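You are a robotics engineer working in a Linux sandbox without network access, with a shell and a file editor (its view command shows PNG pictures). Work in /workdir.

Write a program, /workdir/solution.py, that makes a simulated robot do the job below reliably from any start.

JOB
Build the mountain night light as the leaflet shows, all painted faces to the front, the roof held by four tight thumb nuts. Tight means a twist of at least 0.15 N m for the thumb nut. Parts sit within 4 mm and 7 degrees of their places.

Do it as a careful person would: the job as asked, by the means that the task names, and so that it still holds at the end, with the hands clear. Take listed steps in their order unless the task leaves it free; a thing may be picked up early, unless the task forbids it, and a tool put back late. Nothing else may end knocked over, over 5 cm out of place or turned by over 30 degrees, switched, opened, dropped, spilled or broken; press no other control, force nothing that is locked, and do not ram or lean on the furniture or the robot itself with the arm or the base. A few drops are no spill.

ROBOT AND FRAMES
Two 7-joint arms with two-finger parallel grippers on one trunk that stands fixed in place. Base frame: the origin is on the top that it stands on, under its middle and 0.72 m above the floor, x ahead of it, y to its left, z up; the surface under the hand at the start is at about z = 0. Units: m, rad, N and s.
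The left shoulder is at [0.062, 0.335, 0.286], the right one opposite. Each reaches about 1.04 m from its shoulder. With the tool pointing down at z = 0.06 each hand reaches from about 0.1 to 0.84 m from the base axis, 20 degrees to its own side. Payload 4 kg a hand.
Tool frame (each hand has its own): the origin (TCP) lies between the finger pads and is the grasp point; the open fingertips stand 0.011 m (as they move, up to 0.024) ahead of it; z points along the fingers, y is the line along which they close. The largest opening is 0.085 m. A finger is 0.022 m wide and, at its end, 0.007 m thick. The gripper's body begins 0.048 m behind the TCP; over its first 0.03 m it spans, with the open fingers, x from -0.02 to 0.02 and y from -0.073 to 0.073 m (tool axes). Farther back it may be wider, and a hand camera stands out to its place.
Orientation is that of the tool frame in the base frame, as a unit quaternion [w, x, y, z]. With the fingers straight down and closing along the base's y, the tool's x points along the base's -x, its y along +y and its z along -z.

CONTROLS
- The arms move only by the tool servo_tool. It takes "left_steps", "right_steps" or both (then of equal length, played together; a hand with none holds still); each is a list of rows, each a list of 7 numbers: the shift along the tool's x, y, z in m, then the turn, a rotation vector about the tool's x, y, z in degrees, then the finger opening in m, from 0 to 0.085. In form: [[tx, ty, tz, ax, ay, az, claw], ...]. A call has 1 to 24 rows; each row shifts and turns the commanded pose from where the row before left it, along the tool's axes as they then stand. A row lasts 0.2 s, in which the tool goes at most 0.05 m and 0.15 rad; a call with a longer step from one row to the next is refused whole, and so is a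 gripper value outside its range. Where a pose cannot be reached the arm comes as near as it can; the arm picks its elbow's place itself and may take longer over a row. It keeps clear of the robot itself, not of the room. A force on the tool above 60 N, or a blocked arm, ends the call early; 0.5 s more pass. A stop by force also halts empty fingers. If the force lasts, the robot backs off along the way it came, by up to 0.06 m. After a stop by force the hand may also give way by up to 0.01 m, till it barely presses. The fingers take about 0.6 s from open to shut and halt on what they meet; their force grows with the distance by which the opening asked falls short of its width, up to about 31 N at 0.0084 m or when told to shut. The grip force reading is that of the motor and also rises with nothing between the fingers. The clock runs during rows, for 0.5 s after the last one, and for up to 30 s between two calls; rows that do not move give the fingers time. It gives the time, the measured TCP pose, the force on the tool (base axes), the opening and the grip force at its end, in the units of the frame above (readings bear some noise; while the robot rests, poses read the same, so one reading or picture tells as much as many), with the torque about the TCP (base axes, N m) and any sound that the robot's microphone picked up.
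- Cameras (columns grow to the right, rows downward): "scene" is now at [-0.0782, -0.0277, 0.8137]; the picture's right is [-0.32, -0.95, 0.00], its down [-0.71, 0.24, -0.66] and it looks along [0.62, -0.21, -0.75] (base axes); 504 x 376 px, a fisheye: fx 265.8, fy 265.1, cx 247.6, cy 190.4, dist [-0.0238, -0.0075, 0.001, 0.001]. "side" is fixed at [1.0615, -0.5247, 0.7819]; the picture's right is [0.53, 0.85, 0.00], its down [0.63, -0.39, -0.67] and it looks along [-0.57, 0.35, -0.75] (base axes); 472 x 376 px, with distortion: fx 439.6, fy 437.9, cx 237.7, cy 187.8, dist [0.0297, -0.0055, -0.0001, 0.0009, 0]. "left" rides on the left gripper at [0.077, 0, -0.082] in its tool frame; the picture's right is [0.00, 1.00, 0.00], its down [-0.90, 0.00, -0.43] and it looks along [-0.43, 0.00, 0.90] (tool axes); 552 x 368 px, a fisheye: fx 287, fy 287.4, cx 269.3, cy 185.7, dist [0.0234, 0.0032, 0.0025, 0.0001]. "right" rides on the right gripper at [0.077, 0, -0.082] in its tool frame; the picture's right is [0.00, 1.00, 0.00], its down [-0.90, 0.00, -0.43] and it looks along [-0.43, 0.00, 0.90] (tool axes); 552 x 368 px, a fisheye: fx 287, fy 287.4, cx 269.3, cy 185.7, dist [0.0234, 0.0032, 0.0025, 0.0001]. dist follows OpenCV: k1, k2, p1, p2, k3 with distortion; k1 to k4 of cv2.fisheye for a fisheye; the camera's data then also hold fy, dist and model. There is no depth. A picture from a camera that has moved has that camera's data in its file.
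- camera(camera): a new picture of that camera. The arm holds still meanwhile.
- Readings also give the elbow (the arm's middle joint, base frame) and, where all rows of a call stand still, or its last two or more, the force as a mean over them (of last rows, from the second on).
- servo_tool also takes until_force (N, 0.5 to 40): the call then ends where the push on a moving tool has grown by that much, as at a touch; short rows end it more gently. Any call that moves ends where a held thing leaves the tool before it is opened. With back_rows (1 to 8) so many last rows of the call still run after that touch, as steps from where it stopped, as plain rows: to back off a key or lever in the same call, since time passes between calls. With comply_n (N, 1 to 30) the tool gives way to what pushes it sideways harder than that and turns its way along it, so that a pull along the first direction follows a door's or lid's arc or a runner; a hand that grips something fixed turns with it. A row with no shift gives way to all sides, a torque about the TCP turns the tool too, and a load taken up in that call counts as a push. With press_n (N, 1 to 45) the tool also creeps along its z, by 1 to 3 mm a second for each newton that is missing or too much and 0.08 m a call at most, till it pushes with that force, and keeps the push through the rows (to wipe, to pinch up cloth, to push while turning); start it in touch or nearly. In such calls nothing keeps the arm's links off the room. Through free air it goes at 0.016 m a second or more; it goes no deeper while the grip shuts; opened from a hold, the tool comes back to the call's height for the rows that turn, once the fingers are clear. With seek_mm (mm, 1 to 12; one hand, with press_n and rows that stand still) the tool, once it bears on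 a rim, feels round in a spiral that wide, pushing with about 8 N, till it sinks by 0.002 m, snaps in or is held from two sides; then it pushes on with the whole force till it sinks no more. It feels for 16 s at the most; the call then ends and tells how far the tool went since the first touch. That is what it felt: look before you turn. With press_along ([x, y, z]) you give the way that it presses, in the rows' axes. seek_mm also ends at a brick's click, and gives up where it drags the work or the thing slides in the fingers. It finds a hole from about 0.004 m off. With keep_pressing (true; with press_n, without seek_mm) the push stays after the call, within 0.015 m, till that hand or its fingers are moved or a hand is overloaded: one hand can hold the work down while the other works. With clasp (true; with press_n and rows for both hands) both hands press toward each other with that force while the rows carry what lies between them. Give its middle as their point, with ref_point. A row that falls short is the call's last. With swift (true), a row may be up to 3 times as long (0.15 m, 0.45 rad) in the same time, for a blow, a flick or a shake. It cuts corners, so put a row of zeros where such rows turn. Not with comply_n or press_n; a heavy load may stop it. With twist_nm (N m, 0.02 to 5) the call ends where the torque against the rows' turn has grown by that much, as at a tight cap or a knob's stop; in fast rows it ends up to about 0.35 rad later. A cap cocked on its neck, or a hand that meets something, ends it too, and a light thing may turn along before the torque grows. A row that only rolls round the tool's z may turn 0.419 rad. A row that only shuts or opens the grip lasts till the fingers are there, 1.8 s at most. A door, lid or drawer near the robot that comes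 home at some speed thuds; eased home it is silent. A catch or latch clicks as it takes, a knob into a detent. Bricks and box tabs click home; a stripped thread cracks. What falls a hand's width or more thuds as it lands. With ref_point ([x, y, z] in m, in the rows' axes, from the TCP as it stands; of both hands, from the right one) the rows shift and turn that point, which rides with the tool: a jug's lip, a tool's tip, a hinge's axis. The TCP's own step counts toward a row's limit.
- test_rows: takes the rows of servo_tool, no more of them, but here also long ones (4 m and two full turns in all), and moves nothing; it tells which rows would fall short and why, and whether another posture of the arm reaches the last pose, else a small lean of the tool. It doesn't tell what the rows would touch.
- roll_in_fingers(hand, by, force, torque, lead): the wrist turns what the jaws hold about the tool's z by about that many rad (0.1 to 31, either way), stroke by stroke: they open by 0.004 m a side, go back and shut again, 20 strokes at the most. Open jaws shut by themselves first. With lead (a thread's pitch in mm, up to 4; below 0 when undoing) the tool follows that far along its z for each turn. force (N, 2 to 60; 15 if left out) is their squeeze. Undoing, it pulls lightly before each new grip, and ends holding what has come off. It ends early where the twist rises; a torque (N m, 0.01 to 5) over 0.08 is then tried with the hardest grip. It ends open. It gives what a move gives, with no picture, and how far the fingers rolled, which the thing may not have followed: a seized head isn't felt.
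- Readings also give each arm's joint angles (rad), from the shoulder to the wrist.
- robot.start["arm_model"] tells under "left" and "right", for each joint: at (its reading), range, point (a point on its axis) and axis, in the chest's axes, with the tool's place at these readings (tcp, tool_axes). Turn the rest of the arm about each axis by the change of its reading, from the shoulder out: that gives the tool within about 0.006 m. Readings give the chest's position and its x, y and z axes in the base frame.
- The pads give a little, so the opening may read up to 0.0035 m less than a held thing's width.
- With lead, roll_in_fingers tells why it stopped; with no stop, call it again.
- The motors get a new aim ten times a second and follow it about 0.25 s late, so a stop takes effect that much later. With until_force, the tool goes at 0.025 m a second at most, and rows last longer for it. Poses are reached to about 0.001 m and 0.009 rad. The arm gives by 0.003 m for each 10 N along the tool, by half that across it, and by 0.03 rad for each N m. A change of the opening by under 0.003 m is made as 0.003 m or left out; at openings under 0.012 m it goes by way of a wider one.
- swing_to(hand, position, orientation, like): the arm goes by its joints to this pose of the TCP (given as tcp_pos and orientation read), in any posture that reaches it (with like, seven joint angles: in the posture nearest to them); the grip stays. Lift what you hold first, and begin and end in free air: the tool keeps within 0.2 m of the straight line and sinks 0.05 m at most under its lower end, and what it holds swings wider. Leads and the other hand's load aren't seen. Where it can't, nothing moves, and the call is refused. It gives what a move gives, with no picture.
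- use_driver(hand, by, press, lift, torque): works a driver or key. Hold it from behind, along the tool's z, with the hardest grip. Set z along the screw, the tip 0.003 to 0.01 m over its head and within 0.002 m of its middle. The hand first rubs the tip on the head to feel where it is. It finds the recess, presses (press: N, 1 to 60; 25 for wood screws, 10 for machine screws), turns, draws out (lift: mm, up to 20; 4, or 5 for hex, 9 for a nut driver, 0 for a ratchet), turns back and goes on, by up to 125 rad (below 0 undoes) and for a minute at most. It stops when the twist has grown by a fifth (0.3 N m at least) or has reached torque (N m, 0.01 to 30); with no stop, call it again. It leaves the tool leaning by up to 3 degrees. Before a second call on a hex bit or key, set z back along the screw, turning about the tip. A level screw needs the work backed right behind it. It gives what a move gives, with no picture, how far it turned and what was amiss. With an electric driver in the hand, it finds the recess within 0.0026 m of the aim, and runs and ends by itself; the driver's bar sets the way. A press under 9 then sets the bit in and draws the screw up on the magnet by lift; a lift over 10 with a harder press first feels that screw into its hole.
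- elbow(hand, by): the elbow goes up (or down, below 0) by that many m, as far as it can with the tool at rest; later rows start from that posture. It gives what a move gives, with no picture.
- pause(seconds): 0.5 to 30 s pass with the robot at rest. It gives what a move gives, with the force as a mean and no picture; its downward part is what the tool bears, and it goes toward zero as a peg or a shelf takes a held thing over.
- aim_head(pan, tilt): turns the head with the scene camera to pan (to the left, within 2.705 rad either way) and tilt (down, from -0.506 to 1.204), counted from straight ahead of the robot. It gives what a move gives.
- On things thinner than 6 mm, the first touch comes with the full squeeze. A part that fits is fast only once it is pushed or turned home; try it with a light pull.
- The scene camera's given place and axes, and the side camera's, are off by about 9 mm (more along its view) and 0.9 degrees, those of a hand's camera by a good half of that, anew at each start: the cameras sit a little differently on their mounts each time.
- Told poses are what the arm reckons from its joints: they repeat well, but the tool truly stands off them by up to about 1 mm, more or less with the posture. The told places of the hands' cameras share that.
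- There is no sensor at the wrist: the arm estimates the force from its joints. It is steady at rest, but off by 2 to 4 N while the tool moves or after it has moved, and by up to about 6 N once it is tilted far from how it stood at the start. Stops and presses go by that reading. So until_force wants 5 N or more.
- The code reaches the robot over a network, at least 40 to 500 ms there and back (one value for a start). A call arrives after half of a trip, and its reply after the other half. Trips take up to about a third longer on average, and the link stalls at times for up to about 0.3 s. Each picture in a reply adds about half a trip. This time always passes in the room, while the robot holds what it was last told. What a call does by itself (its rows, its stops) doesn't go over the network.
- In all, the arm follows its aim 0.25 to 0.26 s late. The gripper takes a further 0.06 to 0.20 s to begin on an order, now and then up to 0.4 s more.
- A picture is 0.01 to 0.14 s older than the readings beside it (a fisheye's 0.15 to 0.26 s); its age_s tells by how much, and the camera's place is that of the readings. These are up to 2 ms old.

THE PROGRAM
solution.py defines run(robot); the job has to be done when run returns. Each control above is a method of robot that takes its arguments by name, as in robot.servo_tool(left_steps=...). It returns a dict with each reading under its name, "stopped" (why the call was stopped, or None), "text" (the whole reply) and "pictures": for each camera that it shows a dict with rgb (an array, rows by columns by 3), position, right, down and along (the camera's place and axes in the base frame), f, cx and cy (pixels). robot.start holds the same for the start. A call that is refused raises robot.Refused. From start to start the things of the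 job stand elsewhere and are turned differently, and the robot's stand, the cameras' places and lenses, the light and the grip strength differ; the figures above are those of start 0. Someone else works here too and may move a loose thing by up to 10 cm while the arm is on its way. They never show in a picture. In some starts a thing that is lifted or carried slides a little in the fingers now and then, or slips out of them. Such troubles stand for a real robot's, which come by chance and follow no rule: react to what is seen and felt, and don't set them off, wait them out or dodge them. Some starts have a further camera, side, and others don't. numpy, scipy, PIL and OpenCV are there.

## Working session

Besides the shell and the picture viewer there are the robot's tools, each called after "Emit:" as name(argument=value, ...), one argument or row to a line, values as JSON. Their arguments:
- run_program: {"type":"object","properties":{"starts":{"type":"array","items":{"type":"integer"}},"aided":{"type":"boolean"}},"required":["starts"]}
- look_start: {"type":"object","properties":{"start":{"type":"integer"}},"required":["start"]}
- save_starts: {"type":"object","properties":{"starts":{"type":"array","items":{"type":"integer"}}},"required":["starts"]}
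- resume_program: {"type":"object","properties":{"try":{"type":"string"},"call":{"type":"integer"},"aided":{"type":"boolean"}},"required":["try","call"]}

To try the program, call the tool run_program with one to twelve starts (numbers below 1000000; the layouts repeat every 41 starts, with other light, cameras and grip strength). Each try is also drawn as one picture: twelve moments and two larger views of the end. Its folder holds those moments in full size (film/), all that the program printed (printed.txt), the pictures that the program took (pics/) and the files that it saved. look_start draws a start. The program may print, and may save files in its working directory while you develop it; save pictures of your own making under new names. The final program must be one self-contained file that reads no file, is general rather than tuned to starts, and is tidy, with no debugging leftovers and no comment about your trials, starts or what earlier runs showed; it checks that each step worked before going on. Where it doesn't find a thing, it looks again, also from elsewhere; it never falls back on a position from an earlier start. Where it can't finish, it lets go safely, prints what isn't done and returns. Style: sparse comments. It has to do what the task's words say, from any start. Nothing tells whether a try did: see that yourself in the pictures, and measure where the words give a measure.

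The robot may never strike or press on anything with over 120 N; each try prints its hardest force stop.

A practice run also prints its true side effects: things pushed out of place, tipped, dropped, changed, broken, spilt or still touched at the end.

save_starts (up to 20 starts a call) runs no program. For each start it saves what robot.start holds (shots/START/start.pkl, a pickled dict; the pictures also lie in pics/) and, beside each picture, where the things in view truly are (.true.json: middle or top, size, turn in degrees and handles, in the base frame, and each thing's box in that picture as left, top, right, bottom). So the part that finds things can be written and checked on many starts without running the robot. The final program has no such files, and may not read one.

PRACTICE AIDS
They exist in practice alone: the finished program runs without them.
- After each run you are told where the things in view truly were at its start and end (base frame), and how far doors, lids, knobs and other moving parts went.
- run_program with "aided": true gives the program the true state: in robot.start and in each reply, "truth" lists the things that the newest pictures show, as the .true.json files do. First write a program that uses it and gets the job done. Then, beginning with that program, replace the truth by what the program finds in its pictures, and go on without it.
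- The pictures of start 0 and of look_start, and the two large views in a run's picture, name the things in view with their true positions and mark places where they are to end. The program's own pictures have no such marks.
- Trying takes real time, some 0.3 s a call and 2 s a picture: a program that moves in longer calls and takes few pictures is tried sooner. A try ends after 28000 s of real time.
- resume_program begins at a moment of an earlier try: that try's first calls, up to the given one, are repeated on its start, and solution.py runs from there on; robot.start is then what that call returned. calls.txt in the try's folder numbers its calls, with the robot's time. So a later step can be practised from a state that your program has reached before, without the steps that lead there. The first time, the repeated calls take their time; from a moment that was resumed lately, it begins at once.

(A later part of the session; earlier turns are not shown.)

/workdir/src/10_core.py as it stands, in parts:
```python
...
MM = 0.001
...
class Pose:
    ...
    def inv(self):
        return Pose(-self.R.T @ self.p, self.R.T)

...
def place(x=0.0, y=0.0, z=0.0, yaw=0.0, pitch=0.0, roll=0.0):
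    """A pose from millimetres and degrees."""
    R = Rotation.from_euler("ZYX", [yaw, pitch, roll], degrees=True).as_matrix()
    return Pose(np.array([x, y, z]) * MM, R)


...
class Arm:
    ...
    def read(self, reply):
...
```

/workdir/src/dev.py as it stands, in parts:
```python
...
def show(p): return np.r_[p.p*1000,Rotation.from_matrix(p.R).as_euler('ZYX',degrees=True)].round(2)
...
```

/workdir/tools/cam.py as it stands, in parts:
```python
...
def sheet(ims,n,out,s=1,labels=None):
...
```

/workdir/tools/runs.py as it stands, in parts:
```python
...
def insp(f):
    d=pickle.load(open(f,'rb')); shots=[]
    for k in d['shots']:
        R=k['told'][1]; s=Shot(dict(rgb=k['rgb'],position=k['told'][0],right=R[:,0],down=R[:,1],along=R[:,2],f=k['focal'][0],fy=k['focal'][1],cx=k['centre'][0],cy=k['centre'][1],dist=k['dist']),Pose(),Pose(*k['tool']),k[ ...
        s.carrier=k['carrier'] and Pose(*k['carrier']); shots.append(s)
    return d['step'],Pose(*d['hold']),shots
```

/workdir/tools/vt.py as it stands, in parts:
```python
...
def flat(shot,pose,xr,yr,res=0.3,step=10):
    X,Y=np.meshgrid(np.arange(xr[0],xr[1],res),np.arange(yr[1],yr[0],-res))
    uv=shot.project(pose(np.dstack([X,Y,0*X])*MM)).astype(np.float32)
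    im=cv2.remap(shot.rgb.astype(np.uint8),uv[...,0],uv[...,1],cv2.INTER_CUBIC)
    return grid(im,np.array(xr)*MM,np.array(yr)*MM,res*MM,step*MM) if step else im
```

```bash
cd /workdir && cat src/40_job.py
```

```text
TRAVEL = 200.0
STROKE = 264.0
SIGHT = Pose(LENS.p).inv()
PECKS = [(0, 0), (0, 0), (-0.6, 0), (0.6, 0), (0, 0.6), (0, -0.6), (-0.6, 0.6), (0.6, -0.6), (-0.6, -0.6), (0.6, 0.6),
         (-1.3, 0), (1.3, 0), (0, 1.2), (0, -1.2)]


class Builder:
    def __init__(self, robot):
        self.robot = robot
        self.things = new_things()
        self.base = self.things["base"]
        self.arm, self.idle = Arm(robot, "right"), Arm(robot, "left")
        self.part = self.hold = self.source = None
        self.survey = []
        self.spots = {}
        self.vacant = []
        self.posts = [post(*rod, ROD_TOP, 3) for rod in RODS]

    # Looking

    def look_at(self, spot, height, leans=LEANS):
        """A picture from `height` millimetres over a spot, with the hand heading as the spot does."""
        poses = [spot * place(z=height, pitch=-lean) * DOWN * SIGHT for lean in leans]
        pose = min((pose.at_height(max(pose.p[2], TRAVEL * MM)) for pose in poses), key=self.arm.strain)
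        self.arm.travel(self.arm.within_reach(pose, easy=True), TRAVEL)
        return self.arm.look()

    def find_base(self):
        for x, y, yaw in ((480, -100, 0), (420, -250, 0), (420, 20, 30), (340, -100, 0), (600, -120, 0)):
            spot = place(x, y, BASE_TOP, yaw)
            shot = self.look_at(spot, 400, (15, 20, 25))
            for _, guess in candidates([shot], self.base.model, spot, 220, np.arange(0, 360, 3.0)):
                fit = Fit([shot], self.base.model, guess, (4, 4, 6, 1, 1, 3))
                if fit.share > 0.7 and fit.expected.sum() > 400:
                    self.base.pose = place(*fit.pose.p[:2] / MM, BASE_TOP, fit.pose.yaw)
                    return
        raise Trouble("the base is not in sight")

    def calibrate(self):
        middle = self.base.pose.yaw + self.arm.sense * self.arm.turn_to(self.base.pose * DOWN)[1]
        shots, guesses = [], []
        for yaw, lean, swing, height in ((0, 0, -14, 290), (-90, 10, -10, 250), (-45, -12, -30, 250),
                                         (45, 20, 10, 250), (90, 10, -10, 250)):
            spot = place(*self.base.pose.p / MM, middle + yaw)
            shot = self.look_at(spot * place(-height * np.tan(np.radians(swing))), height, (lean,))
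            for _, guess in candidates([shot], self.base.model, self.base.pose, 130, np.arange(-45, 46, 3.0), 1):
                fit = Fit([shot], self.base.model, guess, (4, 4, 6, 1, 1, 3))
                if fit.share > 0.6:
                    shots.append(shot)
                    guesses.append(fit.pose)
        if len(shots) < 4:
            raise Trouble("the base was seen too seldom to place the camera")
        mount, pose, error = calibrate(shots, self.base.model, guesses, BASE_TOP)
        log("calibrated", self.arm.side, len(shots), error, show(mount), show(pose))
        if error > 0.25:
            raise Trouble("the pictures of the base disagree")
        self.arm.mount, self.base.pose = mount, pose

    def prepare(self):
        self.idle.park()
        self.find_base()
        corners = [self.base.pose * place(x, y) * grip() for x in (-260, 300) for y in (-130, 110)]
        if sum(map(self.idle.strain, corners)) < sum(map(self.arm.strain, corners)):
            self.arm.park()
            self.arm, self.idle = self.idle, self.arm
            self.arm.travel(self.arm.within_reach((self.base.pose * DOWN).at_height(0.36)), 360)
        self.calibrate()
        self.look_round(0)
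        self.arm.raise_elbow()

    def look_round(self, turn):
        """Pictures of the whole mat, from other places at each turn."""
        x, y = ((0, -20), (-40, -90), (40, 50))[turn % 3]
        self.survey = [self.look_at(self.base.pose * place(along + x, y), 330, (15, 20, 25))
                       for along in (-210, -30, 130, 270)]
        self.spots = {}

    def sighted(self, fit, share):
        return fit.share > share and fit.expected.sum() > 24 and (fit.good >= 0.6 * share * fit.expected).all()

    def search(self, thing):
        """The places where the survey seems to show a thing, the likeliest first."""
        yaws = np.arange(-thing.symmetry / 2, thing.symmetry / 2, 3.0) if thing.symmetry else [0.0]
        around, found = self.base.pose.at_height(thing.top * MM), []
        for score, guess in candidates(self.survey, thing.model, around, 420, yaws, 3 if thing.symmetry else 10):
            fit = Fit(self.survey, thing.model, guess, (3, 3, 0, 0, 0, 3 * bool(thing.symmetry)), thing.blockers(guess))
            x, y, _ = (self.base.pose.inv() * fit.pose).p / MM
            log("  search", thing.name, score, show(self.base.pose.inv() * fit.pose), fit.share, fit.good, fit.expected)
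            if self.sighted(fit, 0.55) and (abs(x) > 95 or abs(y) > 75):
                alike = not thing.symmetry and fit.share > 0.82
                found.append(((-1, np.hypot(x, y)) if alike else (-fit.share, 0), fit.pose))
        return [pose for _, pose in sorted(found, key=lambda entry: entry[0])]

    def refit(self, thing, shot, share=0.6):
        """Corrects a thing's pose by a picture and tells whether the thing is there."""
        blockers = thing.blockers(thing.pose)
        if self.arm.holding:
            blockers.append(Box(shot.tool * self.hold.inv(), *self.part.box))
        fit = Fit([shot], thing.model, thing.pose, (2, 2, 0.3, 0, 0, 1.0 * bool(thing.symmetry)), blockers)
        log("  refit", thing.name, show(thing.pose.inv() * fit.pose), fit.share, fit.expected.sum(), fit.spread)
        if fit.share < share or fit.expected.sum() < 30:
            return False
        shift, turn = apart(thing.pose, fit.pose)
        if thing is self.base and shift < 1.0 and turn < 0.5:
            fit = Fit([shot], thing.model, thing.pose, (0.12, 0.12, 0.1, 0, 0, 0.03), blockers, (2.5, 1.8))
        thing.pose = fit.pose.at_height(thing.top * MM)
        return bool(thing.symmetry) or self.sighted(fit, share)

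    def locate(self, thing, over=Pose(), height=270):
        """Finds a thing with a look from straight above, and looks round for it if it is not where expected."""
        for turn in range(4):
            if thing.pose is not None and self.refit(thing, self.look_at(thing.pose * over, height)):
                return
            if thing.name not in self.spots and self.survey:
                self.spots[thing.name] = self.search(thing)
            while self.spots.get(thing.name):
                thing.pose = self.spots[thing.name].pop(0)
                if self.refit(thing, self.look_at(thing.pose * over, height)):
                    return
            thing.pose = None
            if turn < 3:
                self.look_round(turn)
        raise Trouble(f"the {thing.name} is not in sight")

    def find_base_again(self):
        shot = self.look_at(self.base.pose * place(30), 420)
        last = self.base.pose
        for _, self.base.pose in candidates([shot], self.base.model, last, 130, np.arange(-45, 46, 3.0)):
            if self.refit(self.base, shot, 0.5):
                return
        self.base.pose = last
        raise Trouble("the base is not in sight")

    def watch_base(self, look):
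        """Corrects the base's pose by the picture that `look` takes of it, wherever it now stands."""
        if not self.refit(self.base, look()):
            self.find_base_again()
            if not self.refit(self.base, look(), 0.5):
                raise Trouble("the base is not clearly seen")

    def inspect(self):
        """Shows the held part to the other hand's camera, to learn how it now sits in the fingers."""
        arm, eye = self.arm, self.idle
        spot = place(*self.base.pose.p[:2] / MM, BASE_TOP + ROD_TOP + 20, eye.rest.yaw)
        shown = min((spot * place(z=self.part.hang, yaw=side) * self.hold for side in (90, -90)),
                    key=lambda pose: abs(arm.turn_to(pose)[0]) + 100 * max(0.0, abs(arm.turn_to(pose)[1]) - 165))
        arm.travel(shown, shown.p[2] / MM)
        eye.travel(spot * place(220, 0, 140, pitch=40) * DOWN * SIGHT, 400)
        shots = []
        for pose in (shown, shown.raised(60)):
            arm.move(pose)
            shots.append(eye.look())
            arm.read(eye.reply)
            shots[-1].carrier = arm.pose
        eye.park()
        self.dev_save(shots)

    # Handling

    def choose(self, holds, *poses, avoid=()):
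        """The grip with which the arm reaches a part's poses most easily and keeps clear of what is built."""
        arm, points = self.arm, self.base.pose(np.vstack(self.posts))

        def cost(hold):
            tools = [pose * hold for pose in poses]
            twist = max(abs(arm.turn_to(tool)[1]) for tool in tools)
            room = min(gap(tool, points) for tool in tools)
            crowded = sum((abs(tools[0].inv()(other.p)[:2]) < [27 * MM, 45 * MM]).all() for other in avoid)
            return (max(map(arm.strain, tools)) + 3 * max(0.0, 6 - room) + 100 * (room < 1) + 30 * crowded
                    + max(0.0, twist - 160) / 10)

        hold = min(holds, key=cost)
        log("  chose", show(hold), cost(hold))
        if cost(hold) > 60:
            raise Trouble("the hand cannot get at it")
        return hold

    def take(self, part, source, hold):
        """Grips a part and lifts it free."""
        arm, pose = self.arm, source * hold
        clear = part.height + TIP - hold.p[2] / MM + 10
        arm.claw = (part.width + 10) * MM
        arm.travel(pose.raised(clear + 8), TRAVEL)
        arm.raise_elbow()
        arm.move(pose.raised(clear))
        if arm.feel(pose, 9, step=5):
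            raise Trouble("the fingers met something")
        arm.jaws(0)
        log("  gripped", show(pose.inv() * arm.pose), arm.width, arm.squeeze, arm.force)
        if abs(arm.width - part.width) > 1.5:
            arm.jaws(max(arm.width + 4, part.width + 10))
            raise Trouble("the fingers did not close on it")
        arm.holding = arm.width
        arm.heed()
        x, _, z = hold.R.T @ ((source.inv() * arm.pose).p - hold.p) / MM
        tilt = rotvec(hold.R.T @ source.R.T @ arm.pose.R)[1]
        self.part, self.source, self.hold = part, source, hold * place(x, 0, z, pitch=np.degrees(tilt))
        arm.move(arm.aim.raised(24), step=8)
        self.dev_taken()

    def let_go(self):
        self.arm.jaws(self.part.width + 8)
        self.arm.move(self.arm.aim.raised(self.part.height + TIP - self.hold.p[2] / MM + 10), step=10)

    def height_over(self, pose):
        return (self.arm.pose.p[2] - pose.p[2]) / MM

    def bring(self, seat, rim):
        """Carries the held part over its seat on the base and gives the tool's pose with the part home."""
        arm = self.arm
        height = BASE_TOP + ROD_TOP + 20 + self.part.hang + self.hold.p[2] / MM

        def home():
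            return self.base.pose * seat * self.hold

        def look():
            arm.travel(home().at_height(height * MM), height)
            return arm.look()

        if self.part is NUT:
            self.watch_base(lambda: self.look_at(self.base.pose * place(40), 400))
        elif self.part is not ROOF:
            self.watch_base(look)
        if self.part in (NUT, ROOF):
            arm.travel(home().at_height(height * MM), height)
        elif self.part is not PILLAR:
            arm.move(home().raised(rim + 18), step=20)
            self.refit(self.base, arm.look(), 0.8)
        arm.move(home().raised(rim + 14), step=5)
        return home()

    def lower(self, home, rim, rest, pecks):
        """Feels the held part past a rim, down to `rest` mm over its seat, and tells whether it got there."""
        arm = self.arm
        for x, y in pecks:
            goal = Pose(home.p + self.base.pose.R @ [x * MM, y * MM, 0], home.R)
            arm.move(goal.at_height(arm.aim.p[2]))
            for force in (5, 8, 10):
                arm.feel(goal.raised(rest - 3), force)
                height = self.height_over(home)
                log("  entry", (x, y), force, (arm.pose.p - home.p) / MM @ self.base.pose.R, arm.force)
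                if height < rest + 1.6:
                    return True
                if height > rim - 1.5:
                    break
                arm.move(goal.raised(height + 1))
            arm.move(goal.raised(max(height, rim) + 3), step=4)
            if height > rim + 2:
                break
        return False

    def insert(self, seat, rim, rest=0.0):
        for pecks in (PECKS[:6], PECKS[:6], PECKS):
            if self.lower(self.bring(seat, rim), rim, rest, pecks):
                return
            self.inspect()
        raise Trouble("it does not go in")

    def fill(self, name, seat, box):
        self.base.load[name] = (seat, *box)
        self.base.model = base_model(self.base.load)

    def set_sheet(self, name):
        sheet, arm = SHEETS[name], self.arm
        rack, slot = self.things[sheet.rack], sheet.slot
        if "screen" in name:
            slot = min((slot, slot * place(yaw=180)), key=lambda s: abs(arm.turn_to(self.base.pose * s * DOWN)[1]))
        if not arm.holding:
            self.locate(rack, place(45, np.clip(sheet.stall.p[1] / MM, -70, 70)))
            source = rack.pose * sheet.stall
            self.take(sheet, source, self.choose(sheet.holds, source, self.base.pose * slot))
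        self.insert(slot, TAB)
        self.let_go()
        del rack.load[name]
        self.fill(name, slot, sheet.box)

    def set_bar(self):
        """The bar goes in leaning back, clear of the mountain, and rights itself when it is let go."""
        bar, arm = self.things["light bar"], self.arm
        x, y, _, _ = SLOTS["light bar"]
        slot = place(x, y - 7.7, -0.5, roll=-16) * place(0, 7.5, BAR.hang)
        if not arm.holding:
            self.locate(bar, place(20))
            self.take(BAR, bar.pose, self.choose(grips(8, -9, (8, 12), (0,)), bar.pose, self.base.pose * slot))
        self.insert(slot, 4.4, 0.3)
        arm.jaws(arm.width + 4)
        arm.move(arm.aim * place(z=-16), step=3)
        arm.move(arm.aim * place(z=-70), step=20)
        seat = self.base.pose * place(x, y, BAR.hang - TAB)
        fit = Fit([self.look_at(seat * place(40), 250)], bar.model, seat, (1, 1, 5, 0, 5, 0.5))
        log("  bar", show(seat.inv() * fit.pose), fit.share)
        if fit.share < 0.6 or apart(seat, fit.pose)[0] > 4.2:
            raise Trouble("it did not drop into its pocket")
        self.fill("light bar", place(x, y), ((-45, -8, 0), (45, 8, 18)))

    def set_pillar(self, rod):
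        pillar, arm, seat = self.things["pillar"], self.arm, place(*rod, PILLAR_TOP)
        if not arm.holding:
            self.locate(pillar, height=190)
            poses = pillar.pose, pillar.pose.raised(30), self.base.pose * seat.raised(35)
            self.take(PILLAR, pillar.pose, self.choose(grips(0, -18, yaws=(0,)), *poses))
        self.insert(seat, ROD_TOP, ROD_TOP - 6)
        arm.feel(arm.aim.at_height((self.base.pose * seat * self.hold).raised(23).p[2]), 8, step=5)
        self.let_go()
        self.vacant.append(pillar.pose)
        pillar.pose = None
        self.fill(rod, seat, PILLAR.box)

    def set_roof(self):
        roof, seat = self.things["roof"], place(z=ROOF_TOP)
        if not self.arm.holding:
            self.watch_base(lambda: self.look_at(self.base.pose * place(60), 290))
            self.locate(roof, place(60))
            poses = roof.pose, roof.pose.raised(150), self.base.pose * seat.raised(20)
            self.take(ROOF, roof.pose, self.choose(grips(0, 5, yaws=(0,)), *poses))
        self.insert(seat, ROD_TOP - PILLAR_TOP)
        self.let_go()
        self.base.model, self.base.load = roof_model(ROOF_TOP), {}
        self.posts.append(np.array([(x, y, ROOF_TOP - z) for x in range(-90, 91, 10)
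                                    for y in range(-70, 71, 10) for z in (0, 30, 60)]) * MM)

    def twists(self, count):
        """The torque against some small turns, by the wrist's reading and by how far the wrist lags."""
        arm, readings = self.arm, []
        for _ in range(count):
            arm.send(arm.rows_round(4, step=2))
            readings.append((arm.twist, wrap(arm.pose.yaw - arm.aim.yaw) / 1.5))
        log("  twists", np.mean(readings, 0), np.array(readings).T.round(2).tolist(), arm.squeeze)
        return np.mean(readings)

    def stroke(self, start, opening, sink):
        """Grips the nut, turns it and goes back with open fingers."""
        arm = self.arm
        arm.send(arm.rows_to(start) + arm.rows_still(opening) + arm.rows_round(STROKE, sink))
        log("  stroke", (arm.pose.p - start.p) / MM @ self.base.pose.R, arm.force, arm.twist, wrap(arm.pose.yaw - arm.aim.yaw) / 1.5, arm.width, arm.squeeze)
        gripped = abs(arm.width - NUT.width) < 1.5
        arm.send(arm.rows_still(32) + arm.rows_round(-STROKE, -sink))
        arm.heed()
        if not gripped:
            raise Trouble("the fingers missed the nut")

    def pull_tight(self):
        """Turns the nut with the hardest grip and tells whether it resists till the pads slip round it."""
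        arm = self.arm
        arm.send(arm.rows_round(8, step=4))
        free = self.twists(6)
        arm.jaws(0)
        felt = []
        while len(felt) < 4 and max(felt, default=0) < 0.3:
            felt.append(self.twists(3) - free)
        arm.send(arm.rows_still(32) + arm.rows_round(-32 - 12 * len(felt)))
        log("  tight?", np.mean(felt), max(felt))
        return np.mean(felt) > 0.08

    def rod_seat(self, rod):
        """The pose of a nut that is screwed down, with the heading at which the wrist begins a stroke."""
        seat = place(*rod, NUT_TOP)
        wrist = self.arm.turn_to(self.base.pose * seat * DOWN)[1]
        return seat * place(yaw=self.arm.sense * wrist + STROKE / 2)

    def set_nut(self, rod):
        nut = self.things["nut"]
        if not self.arm.holding:
            self.locate(nut)
            holds = [grip(0, 2.5 + abs(lean) / 8 - NUT.hang, lean, yaw) for lean in LEANS
                     for yaw in (0, 30, -30, 60, -60, 90, -90)]
            self.take(NUT, nut.pose, self.choose(holds, nut.pose, nut.pose.raised(30), avoid=self.spots["nut"]))
            heading = place(yaw=self.hold.yaw)
            self.source, self.hold = self.source * heading, heading.inv() * self.hold
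        self.insert(self.rod_seat(rod), ROD_TOP - ROOF_TOP, 7)
        self.arm.jaws(32)
        nut.pose = None

    def tighten(self, rod):
        arm = self.arm
        start = (self.base.pose * self.rod_seat(rod) * grip(0, 5 - NUT.hang))
        if apart(arm.aim, start)[0] > 20:
            arm.claw = 32 * MM
            self.watch_base(lambda: self.look_at(self.base.pose * place(40), 400))
            start = (self.base.pose * self.rod_seat(rod) * grip(0, 5 - NUT.hang))
            arm.travel(start.raised(25), TRAVEL)
        arm.move(start, step=5, turn=4)
        for count in range(1, 16):
            self.stroke(start, 20.5, 2.0 if count < 3 else 1.0)
            if count >= 9 and self.pull_tight():
                break
        else:
            raise Trouble("the nut does not come tight")
        arm.move(start.raised(20), step=10)
        arm.jaws(14)
        arm.feel(start.raised(5), 5)
        proud = self.height_over(start) + 5 - NUT.hang
        log("  proud", proud, arm.force)
        arm.move(start.raised(35), step=10)
        if proud > 2:
            raise Trouble("the nut is not down on the roof")
        self.base.load[rod] = (place(*rod, NUT_TOP), *NUT.box)

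    def steps(self):
        sheets = [(name, self.set_sheet, name) for name in SHEETS]
        yield "survey", self.prepare
        yield from sheets[:7]
        yield "light bar", self.set_bar
        yield from sheets[7:]
        for number, rod in enumerate(RODS, 1):
            yield f"pillar {number}", self.set_pillar, rod
        yield "roof", self.set_roof
        for number, rod in enumerate(RODS, 1):
            yield f"nut {number}", self.set_nut, rod
            yield f"tightening nut {number}", self.tighten, rod

    def back_off(self):
        """Draws both hands out of the work."""
        for arm in (self.idle, self.arm):
            for _ in range(3):
                try:
                    if arm is self.idle:
                        arm.park()
                    else:
                        arm.move(arm.within_reach(arm.aim.raised(30)), step=10)
                        arm.raise_elbow()
                    break
                except Trouble:
                    continue

    def attempt(self, step, *details):
        for left in range(4, -1, -1):
            try:
                if self.arm.reversed and not self.arm.holding:
                    self.arm.park()
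                return step(*details)
            except Trouble as trouble:
                log("TROUBLE", trouble)
                self.back_off()
                if not left:
                    raise
```

```bash
cd /workdir && cat src/dev.py tools/build.sh tools/vt.py tools/runs.py tools/lg.sh tools/fake.py; nproc; free -g
```

```text
# ---- development hooks ----
import pickle, json, time, os, traceback
np.set_printoptions(suppress=True, precision=2, linewidth=170)
def show(p): return np.r_[p.p*1000,Rotation.from_matrix(p.R).as_euler('ZYX',degrees=True)].round(2)
SPY=None
LOGF=None
def log(*a):
    global LOGF
    LOGF=LOGF or open('log.txt','w')
    print(f"[{SPY.n} {SPY.t:.0f}s]" if SPY else "", *[round(float(v),2) if isinstance(v,(float,np.floating)) else v for v in a], file=LOGF, flush=True)
class Spy:
    def __init__(s,robot,n=0):
        s.r=robot; s.side='right'; s.n=n; s.t=robot.start['t']; s.start=robot.start; s.Refused=robot.Refused; s.trace=open('trace.txt','w')
    def __getattr__(s,name):
        f=getattr(s.r,name)
        def call(**k):
            r=f(**k); s.n+=1; s.t=r.get('t',s.t)
            if name=='roll_in_fingers': s.last_stop=r.get('stopped')
            o={a:(len(b) if a.endswith('steps') else b) for a,b in k.items()}
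            side='left' if 'left_steps' in k or k.get('hand')=='left' else 'right' if 'right_steps' in k or k.get('hand')=='right' else getattr(s,'side','right')
            s.side=side
            notes=[l for l in r['text'].split('\n') if not l.startswith(('left_','right_','chest','head pan','t:'))]
            print(s.n,s.t,name,o,*[r.get(side+'_'+q) for q in ('tcp_pos','wrist_force','torque','gripper_width','grasp_force','joint angles')],r.get('stopped'),notes if name!='camera' else '',file=s.trace,flush=True)
            if r.get('truth') and name=='camera': print('    truth',[(t['name'],t['centre'],t['yaw'],t['tilt']) for t in r['truth']],file=s.trace,flush=True)
            return r
        return call
def dump_state(b,name):
    d=dict(b.__dict__); d.pop('robot'); d['part']=None; arms={}
    for k,v in list(d.items()):
        if isinstance(v,Arm):
            a=dict(v.__dict__); a.pop('robot'); a['reply']=None; arms[k]=a; d.pop(k)
    for s in d.get('survey',[]): s.channels={}
    def enc(o):
        if type(o).__name__ in ('Pose','Thing','Edges','Box','Shot','Sheet','Part'): return {'__c':type(o).__name__,'id':id(o),'d':enc(o.__dict__)}
        if isinstance(o,dict): return {k:enc(v) for k,v in o.items()}
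        if isinstance(o,(list,tuple)): return type(o)(enc(v) for v in o)
        return o
    pickle.dump((enc(d),enc(arms),SPY.n),open(f'state_{name.replace(" ","_")}.pkl','wb'))
def load_state(b,path):
    seen={}
    def dec(o):
        if isinstance(o,dict) and '__c' in o:
            if o['id'] not in seen:
                x=object.__new__(globals()[o['__c']]); seen[o['id']]=x; x.__dict__.update(dec(o['d']))
            return seen[o['id']]
        if isinstance(o,dict): return {k:dec(v) for k,v in o.items()}
        if isinstance(o,(list,tuple)): return type(o)(dec(v) for v in o)
        return o
    d,arms,n=pickle.load(open(path,'rb')); d=dec(d); arms=dec(arms)
    fresh=new_things()
    b.__dict__.update(d)
    if 'posts' not in d: b.survey=[]; b.spots={}
    for k,t in b.things.items():
        if k in fresh and k!='base': t.model,t.top=fresh[k].model,fresh[k].top
    for k,a in arms.items():
        arm=Arm(b.robot,a['side']); arm.mount,arm.aim,arm.claw=a['mount'],a['aim'],a['claw']; arm.holding=a.get('holding'); setattr(b,k,arm)
    return n
STEP=None
def dev_save(b,shots):
    pack=lambda s: dict(rgb=s.rgb.astype(np.uint8),told=(s.told.p,s.told.R),tool=(s.tool.p,s.tool.R),focal=s.focal,centre=s.centre,dist=s.dist,opening=s.opening,carrier=(s.carrier.p,s.carrier.R) if getattr(s,'carrier',None) else None)
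    pickle.dump(dict(step=STEP,hold=(b.hold.p,b.hold.R),shots=[pack(s) for s in shots]),open(f'insp_{SPY.n:04d}.pkl','wb'))
def dev_taken(b):
    if DEV.get('inspect') and not STEP.startswith(('right','pillar 2','pillar 3','nut 2','nut 3')): b.inspect()
def dev_undo(b,rod):
    arm=b.arm; start=b.base.pose*b.rod_seat(rod)*grip(0,5-NUT.hang)*place(yaw=140)
    arm.claw=.032; arm.move(start.raised(25)); arm.move(start,step=5)
    for opening in (32,0):
        arm.jaws(opening); T=[]
        for i in range(10 if opening else 24):
            arm.send(arm.rows_round(-2,step=1)); T.append((arm.twist,wrap(arm.pose.yaw-arm.aim.yaw)/1.5))
        log('  undo',opening,np.mean(T,0),np.array(T).T.round(2).tolist())
    arm.send(arm.rows_round(70)); arm.jaws(32); arm.move(arm.aim.raised(35))
Builder.dev_save=dev_save; Builder.dev_taken=dev_taken
def run(robot):
    global SPY,STEP
    t0=time.time(); cfg=DEV
    SPY=Spy(robot); b=Builder(SPY); skip=cfg.get('from')
    if skip: SPY.n=load_state(b,f"/workdir/runs/{cfg['run']}/state_{skip.replace(' ','_')}.pkl")
    try:
        SPY.side=b.arm.side; STEP=skip
        if cfg.get('alone'): return globals()[cfg['alone']](b)
        for name,*step in b.steps():
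            if skip and name!=skip: continue
            skip=None; STEP=name
            if cfg.get('only') and not name.startswith(tuple(cfg['only'])): continue
            if name==cfg.get('until'): dump_state(b,name); log('STOP before',name); break
            dump_state(b,name); log('==',name)
            b.attempt(*step)
            if name=='survey' and cfg.get('experiment'): return globals()[cfg['experiment']](b)
        else:
            if cfg.get('undo'): dev_undo(b,RODS[-1])
            print('ALL DONE')
        b.arm.travel(b.arm.aim.raised(60),TRAVEL); b.look_at(b.base.pose*place(40),400)
    except Exception: log(traceback.format_exc()); print(STEP,traceback.format_exc()[-200:])
    log('real',time.time()-t0)
#!/bin/bash
# usage: build.sh final | build.sh '{"run":"007_start0","from":"hill","until":"sky"}'
cd /workdir
if [ "$1" = final ]; then cat src/[1-4]*.py src/90_run.py > solution.py
else cat src/[1-4]*.py src/dev.py > solution.py; echo "DEV=${1:-{\}}" >> solution.py; fi
python3 -m py_compile solution.py && wc -l solution.py
import sys,pickle,time,glob; sys.path.insert(0,'tools')
import cam
from cam import sheet,save,grid
import numpy as np
np.set_printoptions(suppress=True,precision=2,linewidth=170)
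for f in sorted(glob.glob('src/[1-4]*.py')): exec(compile(open(f).read(),f,'exec'))
def show(p): return np.r_[p.p*1000,Rotation.from_matrix(p.R).as_euler('ZYX',degrees=True)].round(2)
def draw(shot,model=None,pose=None,fit=None,s=2,blockers=(),box=None):
    im=cv2.resize(shot.rgb.astype(np.uint8),None,fx=s,fy=s,interpolation=cv2.INTER_CUBIC)
    def dot(uv,c):
        for u in uv:
            u=(u+.5)*s-.5
            if abs(u).max()<1e4: cv2.circle(im,(int(round(u[0]*16)),int(round(u[1]*16))),10,c,-1,cv2.LINE_AA,4)
    if model is not None:
        for e in model:
            w=pose(e.points); ok=shot.sees(w,blockers); dot(shot.project(w[ok]),(0,255,0)); dot(shot.project(w[~ok]),(0,0,255))
    if fit is not None:
        for m in fit.matches:
            if m.shot is shot: dot(m.uv,(255,0,0))
    if box: im=im[box[1]*s:box[3]*s,box[0]*s:box[2]*s]
    return im
def flat(shot,pose,xr,yr,res=0.3,step=10):
    X,Y=np.meshgrid(np.arange(xr[0],xr[1],res),np.arange(yr[1],yr[0],-res))
    uv=shot.project(pose(np.dstack([X,Y,0*X])*MM)).astype(np.float32)
    im=cv2.remap(shot.rgb.astype(np.uint8),uv[...,0],uv[...,1],cv2.INTER_CUBIC)
    return grid(im,np.array(xr)*MM,np.array(yr)*MM,res*MM,step*MM) if step else im
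exec(open('tools/vt.py').read())
import json
def shot_of(run,n,side,mount,opening):
    j=json.load(open(f'runs/{run}/pics/{n:03d}_{side}.json')); j['rgb']=cv2.imread(f'runs/{run}/pics/{n:03d}_{side}.png')[...,::-1]
    told=Pose(j['position'],Rotation.from_matrix(np.array([j['right'],j['down'],j['along']]).T).as_matrix())
    return Shot(j,mount,told*Pose(LENS.p,Rotation.from_matrix(LENS.R).as_matrix()).inv(),opening)
def mount_of(run,side):
    d,arms,n=pickle.load(open(sorted(glob.glob(f'runs/{run}/state_nut_1.pkl')+glob.glob(f'runs/{run}/state_pine.pkl'))[0],'rb'))
    for a in arms.values():
        if a['side']==side: return Pose(a['mount']['d']['p'],a['mount']['d']['R'])
import re,ast
class Run:
    """looks: list of dict(call,pic,side,step,width,truth,tcp)"""
    def __init__(s,name):
        s.name=name; d=f'runs/{name}'
        pics=[(int(f.split('/')[-1].split('_')[0]),f.split('_')[-1][:-4]) for f in glob.glob(d+'/pics/*.png')]
        pics=sorted(p for p in pics if p[0]>0)
        steps=[(int(m[1]),m[2]) for m in re.finditer(r'\[(\d+) \d+s\] == (.*)',open(d+'/log.txt').read())]
        s.looks=[]; last=None
        for l in open(d+'/trace.txt'):
            if l.startswith('    truth'): s.looks[-1]['truth']=ast.literal_eval(l[10:]); continue
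            w=l.split()
            if w[2]=='camera':
                n=int(w[0]); s.looks.append(dict(call=n,t=float(w[1]),step=([''] +[b for a,b in steps if a<n])[-1],truth=[],**last))
            else:
                m=re.search(r'\} (\[.*?\]) \[.*?\] \[.*?\] ([\d.]+) ',l)
                if m: last=dict(tcp=np.array(ast.literal_eval(m[1])),width=float(m[2])*1000)
        for k,p in zip(s.looks[::-1],pics[::-1]): k['pic'],k['side']=p
        s.side=s.looks[-1]['side']
        s.mount=s.state(steps[-1][1])[1]
    def state(s,step):
        d,arms,n=pickle.load(open(f'runs/{s.name}/state_{step.replace(" ","_")}.pkl','rb'))
        P=lambda r: r and Pose(r['d']['p'],r['d']['R'])
        return {k:P(t['d']['pose']) for k,t in d['things'].items()},P(arms['arm']['mount'])
    def shot(s,k):
        sh=shot_of(s.name,k['pic'],k['side'],s.mount,k['width']); sh.tool=Pose(k['tcp'],sh.tool.R); sh.blockers=sh.fingers(); return sh
    def of(s,step): return [k for k in s.looks if k['step']==step]
def insp(f):
    d=pickle.load(open(f,'rb')); shots=[]
    for k in d['shots']:
        R=k['told'][1]; s=Shot(dict(rgb=k['rgb'],position=k['told'][0],right=R[:,0],down=R[:,1],along=R[:,2],f=k['focal'][0],fy=k['focal'][1],cx=k['centre'][0],cy=k['centre'][1],dist=k['dist']),Pose(),Pose(*k['tool']),k['opening'])
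        s.carrier=k['carrier'] and Pose(*k['carrier']); shots.append(s)
    return d['step'],Pose(*d['hold']),shots
#!/bin/bash
# lg.sh run "step" : compact log of one step
sed -n "/== $2\$/,/^.*== /p" /workdir/runs/$1/log.txt | grep -v "search\|File\|\^^\|~~" | sed 's/  */ /g; s/\[ /[/g; s/ \]/]/g; s/ \[\[.*//' | cut -c1-${3:-130}
"""kinematics-only dry run: python3 tools/fake.py [starts]"""
exec(open('tools/reach.py').read()); exec(open('tools/kin.py').read())
def log(*a):
    if a[0]=='TROUBLE': print(*a)
LIM=np.array(M['left']['range'])
class Fake:
    class Refused(Exception): pass
    def __init__(s,n):
        s.start=pickle.load(open(f'shots/{n}/start.pkl','rb')); s.B=base_of(n); s.t=0; s.step=''; s.notes={}; s.thing=0
        s.q={k:np.array(s.start[k+'_joint angles']) for k in ('left','right')}; s.cmd={k:Pose(*fk(k,s.q[k])[:2]) for k in s.q}; s.w={k:.085 for k in s.q}
        for k in s.q: s.cmd[k].R=Rotation.from_matrix(s.cmd[k].R).as_matrix()
        s.start.update(s.reply())
    def note(s,k,v): s.notes[k]=max(s.notes.get(k,(-1e9,)),(round(v),s.step))
    def ik(s,k):
        q=s.q[k]
        for _ in range(12):
            t,R,J,P=fk(k,q); e=np.r_[s.cmd[k].p-t,rotvec(s.cmd[k].R@R.T)]
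            if abs(e).max()<3e-4: break
            free=np.ones(7)
            for _ in range(2):
                Jf=J*free; d=Jf.T@np.linalg.solve(Jf@Jf.T+1e-4*np.eye(6),e); free=free*((q+d>=LIM[:,0])&(q+d<=LIM[:,1]))
            q=np.clip(q+d,*LIM.T)
        s.note('jump',np.degrees(abs(q-s.q[k]).max())); s.q[k]=q
        s.note('swivel',abs(swivel(k,q))); s.note('j6',np.degrees(abs(q[5]))); s.note('-j6',-np.degrees(abs(q[5]))); s.note('-j2',-np.degrees(q[1]))
        if q[1]<0: s.notes.setdefault('flip',(k,s.step))
        return abs(e).max()>3e-3
    def reply(s,text=''):
        r=dict(t=s.t,stopped=None,text=text)
        for k in s.q:
            t,R,_,_=fk(k,s.q[k]); x,y,z,w=Rotation.from_matrix(R).as_quat()
            r.update({k+'_tcp_pos':t,k+'_orientation':[w,x,y,z],k+'_wrist_force':[0,0,0],k+'_torque':[0,0,.4*(s.w[k]==0)],k+'_grasp_force':30,k+'_joint angles':s.q[k],k+'_gripper_width':max(s.w[k],s.thing*MM)})
        return r
    def servo_tool(s,**o):
        bad=False; s.t+=.7
        for k in s.q:
            rows=o.get(k+'_steps',[]); assert len(rows)<=24
            for r in rows:
                assert np.linalg.norm(r[:3])<=.05 and np.linalg.norm(r[3:6])<=(24 if r[3]==r[4]==0 else 8.59) and 0<=r[6]<=.085,r
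                s.cmd[k]=s.cmd[k]*nudge([*np.array(r[:3])/MM,*r[3:6]]); s.w[k]=r[6]; bad|=s.ik(k); s.t+=.2
        if s.step==os.environ.get('STEP'): k=[k for k in s.q if k+'_steps' in o][0]; print(k,len(o[k+'_steps']),show(s.cmd[k]).round(),np.degrees(s.q[k]).round(),round(swivel(k,s.q[k])),'BAD'*int(bad))
        if bad: s.notes.setdefault('SHORT',[]).append(s.step)
        return s.reply('out of reach' if bad else '')
    def pause(s,seconds): s.t+=seconds+.2; return s.reply()
    def swing_to(s,hand,like,**k): s.q[hand]=np.array(like); s.notes.setdefault('unflip',[]).append(s.step); return s.reply()
    def elbow(s,hand,by):
        for _ in range(100):
            q=s.q[hand]; n=np.linalg.svd(fk(hand,q)[2])[2][-1]*.04; a=abs(swivel(hand,q))
            if a<8: break
            s.q[hand]=np.clip(q+n if abs(swivel(hand,q+n))<a else q-n,*LIM.T); s.ik(hand)
        return s.reply()
class Dummy: share=1.0; expected=np.array([500])
def look(arm): arm.read(arm.robot.pause(seconds=.5)); return Dummy()
Arm.look=look
def Fit(shots,model,guess,*a,**k): d=Dummy(); d.pose=guess; return d
def fit_in_hand(part,hold,*a,**k): return hold
SPOT={'panel rack':[(-240,-6.7)],'figure rack':[(2,-127)],'light bar':[(0,115)],'pillar':[(x,-57) for x in (150,198,246,294)],'roof':[(220,57)],'nut':[(117,-102),(190,-120),(246,-120),(320,-126)]}
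Builder.search=lambda b,t:[(b.base.pose*place(*p)).at_height(t.top*MM) for p in SPOT[t.name]]
Builder.refit=lambda *a:True
Builder.dev_save=lambda *a:None
Builder.dev_taken=lambda b: INSPECT and b.inspect()
_take=Builder.take
def take(b,part,*a): b.robot.thing=part.width; _take(b,part,*a)
Builder.take=take
INSPECT=os.environ.get('INSPECT')
def dry(n):
    global candidates,calibrate
    r=Fake(n); candidates=lambda *a,**k:[(1,r.B)]; calibrate=lambda *a:(Pose(),r.B,0); b=Builder(r)
    for name,step,*a in b.steps():
        r.step=name
        try:
            if name.startswith('tight') and not name.endswith(('1','4')): b.arm.move(b.arm.aim.raised(35)); continue
            b.attempt(step,*a)
        except Trouble as e: r.notes['TROUBLE']=(name,str(e)); break
    print(n,round(r.B.yaw),b.arm.side,round(r.t),r.notes,flush=True)
if __name__=='__main__':
    for n in map(int,sys.argv[1:]): dry(n)
2
               total        used        free      shared  buff/cache   available
Mem:               3           0           3           0           0           3
Swap:              0           0           0
```

View /workdir/start0/pics/000_scene.png

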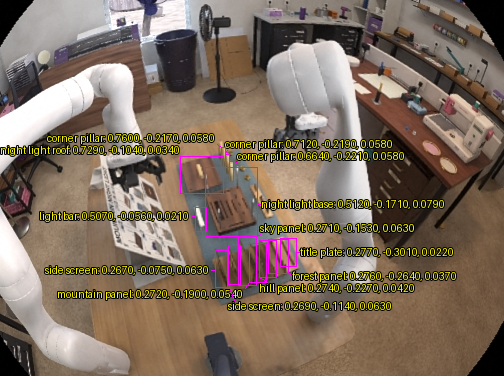

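```bash
cd /workdir && cat > /tmp/a.py <<'E'
exec(open('tools/runs.py').read())
for r in sorted(glob.glob('runs/015_*')):
    print(r)
    for f in sorted(glob.glob(r+'/insp_*.pkl')):
        step,hold,shots=insp(f)
        P=shots[0].carrier*hold.inv()
        print('  ',f[-8:-4],step,show(hold), (P.inv()(shots[0].eye.p)/MM).round())
E
python3 /tmp/a.py | sed 's/  */ /g'; cat tools/cam.py | head -60
```

```text
runs/015_start12
 0053 title plate [ 12.36 0. 28.8 0. -12.97 180. ] [ -1. -219. 126.]
 0083 pine [ 1.84 0. 41.5 0. 3.79 180. ] [ -1. -218. 127.]
 0125 tent [ -1.67 0. 38.2 0. -4.07 180. ] [ -1. -218. 128.]
 0155 cabin [ -2.26 0. 39.7 0. -5.85 180. ] [ 1. -217. 127.]
 0198 forest [-21.12 0. 30.5 0. -0.06 180. ] [ -1. -218. 128.]
 0228 hill [ 15.18 0. 54.3 0. -0.04 180. ] [ 0. -219. 128.]
 0270 mountain [-24.29 0. 82.7 0. -0.11 180. ] [ -1. -219. 129.]
 0300 light bar [ 5.28 0. 14.9 0. -8.07 180. ] [ -2. -218. 115.]
 0336 sky [ -0.2 0. 95.7 0. 0.3 180. ] [ -2. -218. 127.]
 0366 left screen [ 0.24 0. 96.4 0. -0.42 180. ] [ -1. -219. 128.]
 0385 left screen [ 0.24 0. 96.4 0. -0.42 180. ] [ 0. -218. 128.]
 0449 left screen [ 0.24 0. 96.4 0. -0.42 180. ] [ -0. -219. 125.]
 0468 left screen [ 0.24 0. 96.4 0. -0.42 180. ] [ -1. -218. 130.]
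 0490 left screen [ 0.24 0. 96.4 0. -0.42 180. ] [ -2. -219. 128.]
 0509 left screen [ 0.24 0. 96.4 0. -0.42 180. ] [ -2. -218. 129.]
 0528 left screen [ 0.24 0. 96.4 0. -0.42 180. ] [ -0. -218. 127.]
 0550 left screen [ 0.24 0. 96.4 0. -0.42 180. ] [ -0. -218. 129.]
 0569 left screen [ 0.24 0. 96.4 0. -0.42 180. ] [ 1. -218. 127.]
 0588 left screen [ 0.24 0. 96.4 0. -0.42 180. ] [ 0. -217. 127.]
 0610 left screen [ 0.24 0. 96.4 0. -0.42 180. ] [ -2. -218. 129.]
 0629 left screen [ 0.24 0. 96.4 0. -0.42 180. ] [ -0. -218. 129.]
 0648 left screen [ 0.24 0. 96.4 0. -0.42 180. ] [ 1. -218. 128.]
 0670 left screen [ 0.24 0. 96.4 0. -0.42 180. ] [ -1. -219. 127.]
 0689 left screen [ 0.24 0. 96.4 0. -0.42 180. ] [ -1. -218. 128.]
 0708 left screen [ 0.24 0. 96.4 0. -0.42 180. ] [ -2. -219. 128.]
runs/015_start15
 0052 title plate [-19.29 -0. 29.4 180. -16.11 180. ] [ -2. 219. 129.]
 0084 pine [ 1.71 0. 41.7 0. 4.13 180. ] [ 0. 218. 129.]
 0114 tent [ -1.84 0. 39. 0. -4.24 180. ] [ -2. 218. 127.]
 0144 cabin [ -2.68 0. 40.3 0. -6.08 180. ] [ -1. 218. 127.]
 0175 forest [-17.93 -0. 32.8 180. -16.01 180. ] [ -0. 219. 127.]
 0206 hill [ 16.43 0. 54.7 0. 4.13 180. ] [ -1. 218. 127.]
 0236 mountain [-23.05 0. 82.1 0. 4.02 180. ] [ -1. 218. 129.]
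 0266 light bar [ 4.05 0. 15.3 0. -7.93 180. ] [ 2. 220. 115.]
 0299 sky [ 0.14 0. 96.4 0. 0. 180. ] [ 2. 219. 128.]
 0329 left screen [ -0.25 0. 96.8 0. 0.12 180. ] [ -1. 219. 129.]
 0380 pillar 1 [ -0.61 0. 6.5 0. -0.11 180. ] [ 2. 219. 41.]
 0443 pillar 4 [ -3.16 0. 6.6 0. -8.04 180. ] [ 1. 218. 42.]
 0473 roof [ 0.05 0. 28.2 0. -0. 180. ] [ 0. 219. 135.]
 0498 nut 1 [ -0.29 0. 12.6 0. 0. 180. ] [ -0. 218. 127.]
 0690 nut 4 [ -1.36 0. 13.5 0. -3.89 180. ] [ -1. 218. 125.]
runs/015_start60
 0052 title plate [-28.38 -0. 28.4 180. -22.02 180. ] [ 3. 218. 127.]
 0083 pine [ 1.48 0. 41.9 0. 4.01 180. ] [ 0. 218. 130.]
 0113 tent [ -2.37 0. 38.2 0. -4.01 180. ] [ -1. 218. 128.]
 0143 cabin [ -2.95 0. 39.8 0. -5.96 180. ] [ -1. 219. 128.]
runs/015_start8
 0053 title plate [ 12.28 0. 29.4 0. -12.9 180. ] [ 0. -217. 128.]
 0083 pine [ 1.26 0. 42.3 0. 4.3 180. ] [ -1. -218. 128.]
 0113 tent [ -1.67 0. 38.1 0. -4.11 180. ] [ -3. -220. 127.]
 0143 cabin [ -2.4 0. 40.3 0. -5.9 180. ] [ -2. -219. 127.]
 0173 forest [-21.64 0. 29.6 0. 0.25 180. ] [ -1. -218. 130.]
 0203 hill [ 15.65 0. 54.1 0. -0.21 180. ] [ -1. -219. 128.]
 0233 mountain [-23.84 0. 81.8 0. 0.4 180. ] [ -1. -218. 128.]
 0263 light bar [ 4.95 0. 15. 0. -7.95 180. ] [ -2. -219. 113.]
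runs/015_start9
 0052 title plate [-12.47 -0. 30. 180. -13.11 180. ] [ -1. 219. 126.]
 0084 pine [ 1.67 0. 42.1 0. 4.02 180. ] [ 3. 219. 129.]
 0114 tent [ -1.76 0. 38. 0. -3.91 180. ] [ 1. 218. 129.]
 0144 cabin [ -2.57 0. 39.4 0. -5.97 180. ] [ -0. 219. 129.]
 0198 cabin [ -2.57 0. 39.4 0. -5.97 180. ] [ -2. 218. 127.]
 0245 cabin [ -2.57 0. 39.4 0. -5.97 180. ] [ 0. 219. 127.]
 0332 cabin [ -2.57 0. 39.4 0. -5.97 180. ] [ -2. 217. 128.]
 0390 cabin [ -2.57 0. 39.4 0. -5.97 180. ] [ 0. 218. 129.]
 0450 cabin [ -2.57 0. 39.4 0. -5.97 180. ] [ -0. 218. 127.]
 0549 cabin [ -2.57 0. 39.4 0. -5.97 180. ] [ 0. 218. 130.]
 0607 cabin [ -2.57 0. 39.4 0. -5.97 180. ] [ -1. 219. 129.]
 0657 cabin [ -2.57 0. 39.4 0. -5.97 180. ] [ -1. 218. 130.]
 0690 forest [-19.9 -0. 32.1 180. -7.69 180. ] [ -2. 218. 130.]
 0721 hill [ 14.55 0. 54.6 0. -0.45 180. ] [ -1. 218. 128.]
 0751 mountain [-23.71 0. 83. 0. 0. 180. ] [ 0. 218. 128.]
 0781 light bar [ 4.81 0. 14.3 0. -8.14 180. ] [ -0. 218. 115.]
 0819 sky [ -0.71 0. 96.6 0. 0.22 180. ] [ -1. 219. 128.]
 0849 left screen [ 0.02 0. 95.9 0. 0.34 180. ] [ 0. 219. 128.]
 0900 pillar 1 [ -0.18 0. 7.1 0. -0.11 180. ] [ -2. 220. 41.]
 0966 pillar 4 [ -1.69 0. 6.1 0. -4.24 180. ] [ -1. 219. 39.]
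 0996 roof [ -3.51 0. 29. 0. -7.92 180. ] [ 0. 218. 133.]
 1026 nut 1 [ -0.4 0. 12.6 0. 0.12 180. ] [ -2. 218. 127.]
 1054 nut 1 [ -0.32 0. 13.2 0. 0.11 180. ] [ -1. 219. 125.]
import numpy as np, cv2, json, pickle
def camR(c): return np.array([c['right'],c['down'],c['along']],float).T
def project(c,P):
    P=np.atleast_2d(P); q=(P-np.array(c['position']))@camR(c)
    d=c['dist']
    if c['model']=='fisheye':
        r=np.hypot(q[:,0],q[:,1]); th=np.arctan2(r,q[:,2]); t2=th*th
        td=th*(1+t2*(d[0]+t2*(d[1]+t2*(d[2]+t2*d[3])))); s=td/np.maximum(r,1e-12)
        x,y=q[:,0]*s,q[:,1]*s
    else:
        x,y=q[:,0]/q[:,2],q[:,1]/q[:,2]; r2=x*x+y*y; k=1+r2*(d[0]+r2*(d[1]+r2*d[4]))
        x,y=x*k+2*d[2]*x*y+d[3]*(r2+2*x*x),y*k+d[2]*(r2+2*y*y)+2*d[3]*x*y
    return np.c_[c['f']*x+c['cx'],c['fy']*y+c['cy']]
def ray(c,uv):
    uv=np.atleast_2d(np.array(uv,float)); K=np.array([[c['f'],0,c['cx']],[0,c['fy'],c['cy']],[0,0,1]])
    if c['model']=='fisheye': n=cv2.fisheye.undistortPoints(uv[None],K,np.array(c['dist'],float))[0]
    else: n=cv2.undistortPoints(uv[:,None],K,np.array(c['dist'],float))[:,0]
    v=np.c_[n,np.ones(len(n))]@camR(c).T
    return v/np.linalg.norm(v,axis=1)[:,None]
def onz(c,uv,z):
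    v=ray(c,uv); p=np.array(c['position']); return p+v*((z-p[2])/v[:,2])[:,None]
def rz(a): return np.array([[np.cos(a),-np.sin(a),0],[np.sin(a),np.cos(a),0],[0,0,1.]])
def ortho(c,o,ex,ey,xr,yr,res):
    xs=np.arange(xr[0],xr[1],res); ys=np.arange(yr[1],yr[0],-res); X,Y=np.meshgrid(xs,ys)
    uv=project(c,np.array(o)+X.reshape(-1,1)*ex+Y.reshape(-1,1)*ey).astype(np.float32)
    return cv2.remap(c['rgb'],uv[:,0].reshape(X.shape),uv[:,1].reshape(X.shape),cv2.INTER_CUBIC)
def grid(im,xr,yr,res,step=0.01):
    im=im.copy(); o=im.copy()
    for x in np.arange(np.ceil(xr[0]/step-1e-6)*step,xr[1],step):
        u=int(round((x-xr[0])/res)); cv2.line(o,(u,0),(u,im.shape[0]),(0,255,255),1); cv2.putText(im,'%d'%round(x*1000),(u+2,12),0,0.4,(255,255,0),1)
    for y in np.arange(np.ceil(yr[0]/step-1e-6)*step,yr[1],step):
        v=int(round((yr[1]-y)/res)); cv2.line(o,(0,v),(im.shape[1],v),(0,255,255),1); cv2.putText(im,'%d'%round(y*1000),(2,v-2),0,0.4,(255,255,0),1)
    return cv2.addWeighted(im,0.8,o,0.2,0)
def save(n,im): cv2.imwrite(n,im[...,::-1])
def sheet(ims,n,out,s=1,labels=None):
    h=max(i.shape[0] for i in ims); w=max(i.shape[1] for i in ims); rows=(len(ims)+n-1)//n
    W=np.zeros((rows*h,n*w,3),np.uint8)
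    for k,i in enumerate(ims):
        i=np.ascontiguousarray(i).copy(); cv2.putText(i,str(labels[k] if labels else k),(4,16),0,0.55,(0,255,0),2)
        W[(k//n)*h:(k//n)*h+i.shape[0],(k%n)*w:(k%n)*w+i.shape[1]]=i
    if s!=1: W=cv2.resize(W,None,fx=s,fy=s,interpolation=cv2.INTER_CUBIC if s>1 else cv2.INTER_AREA)
    save(out,W)
```

```bash
cd /workdir && cat > /tmp/a.py <<'E'
exec(open('tools/runs.py').read())
run=sys.argv[1]; ims=[];L=[]
for c in sys.argv[2:]:
    step,hold,shots=insp(f'runs/{run}/insp_{int(c):04d}.pkl')
    s=shots[0]; P=s.carrier*hold.inv()
    side=np.sign(P.inv()(s.eye.p)[1])
    ims.append(flat(s,P*place(y=2*side,roll=90),(-75,75),(-25,105),0.3,10)); L.append(step)
sheet(ims,3,'view/a.png',labels=L)
E
python3 /tmp/a.py 015_start12 53 83 125 155 198 228 270 336 366
```

```text
(no output)
```

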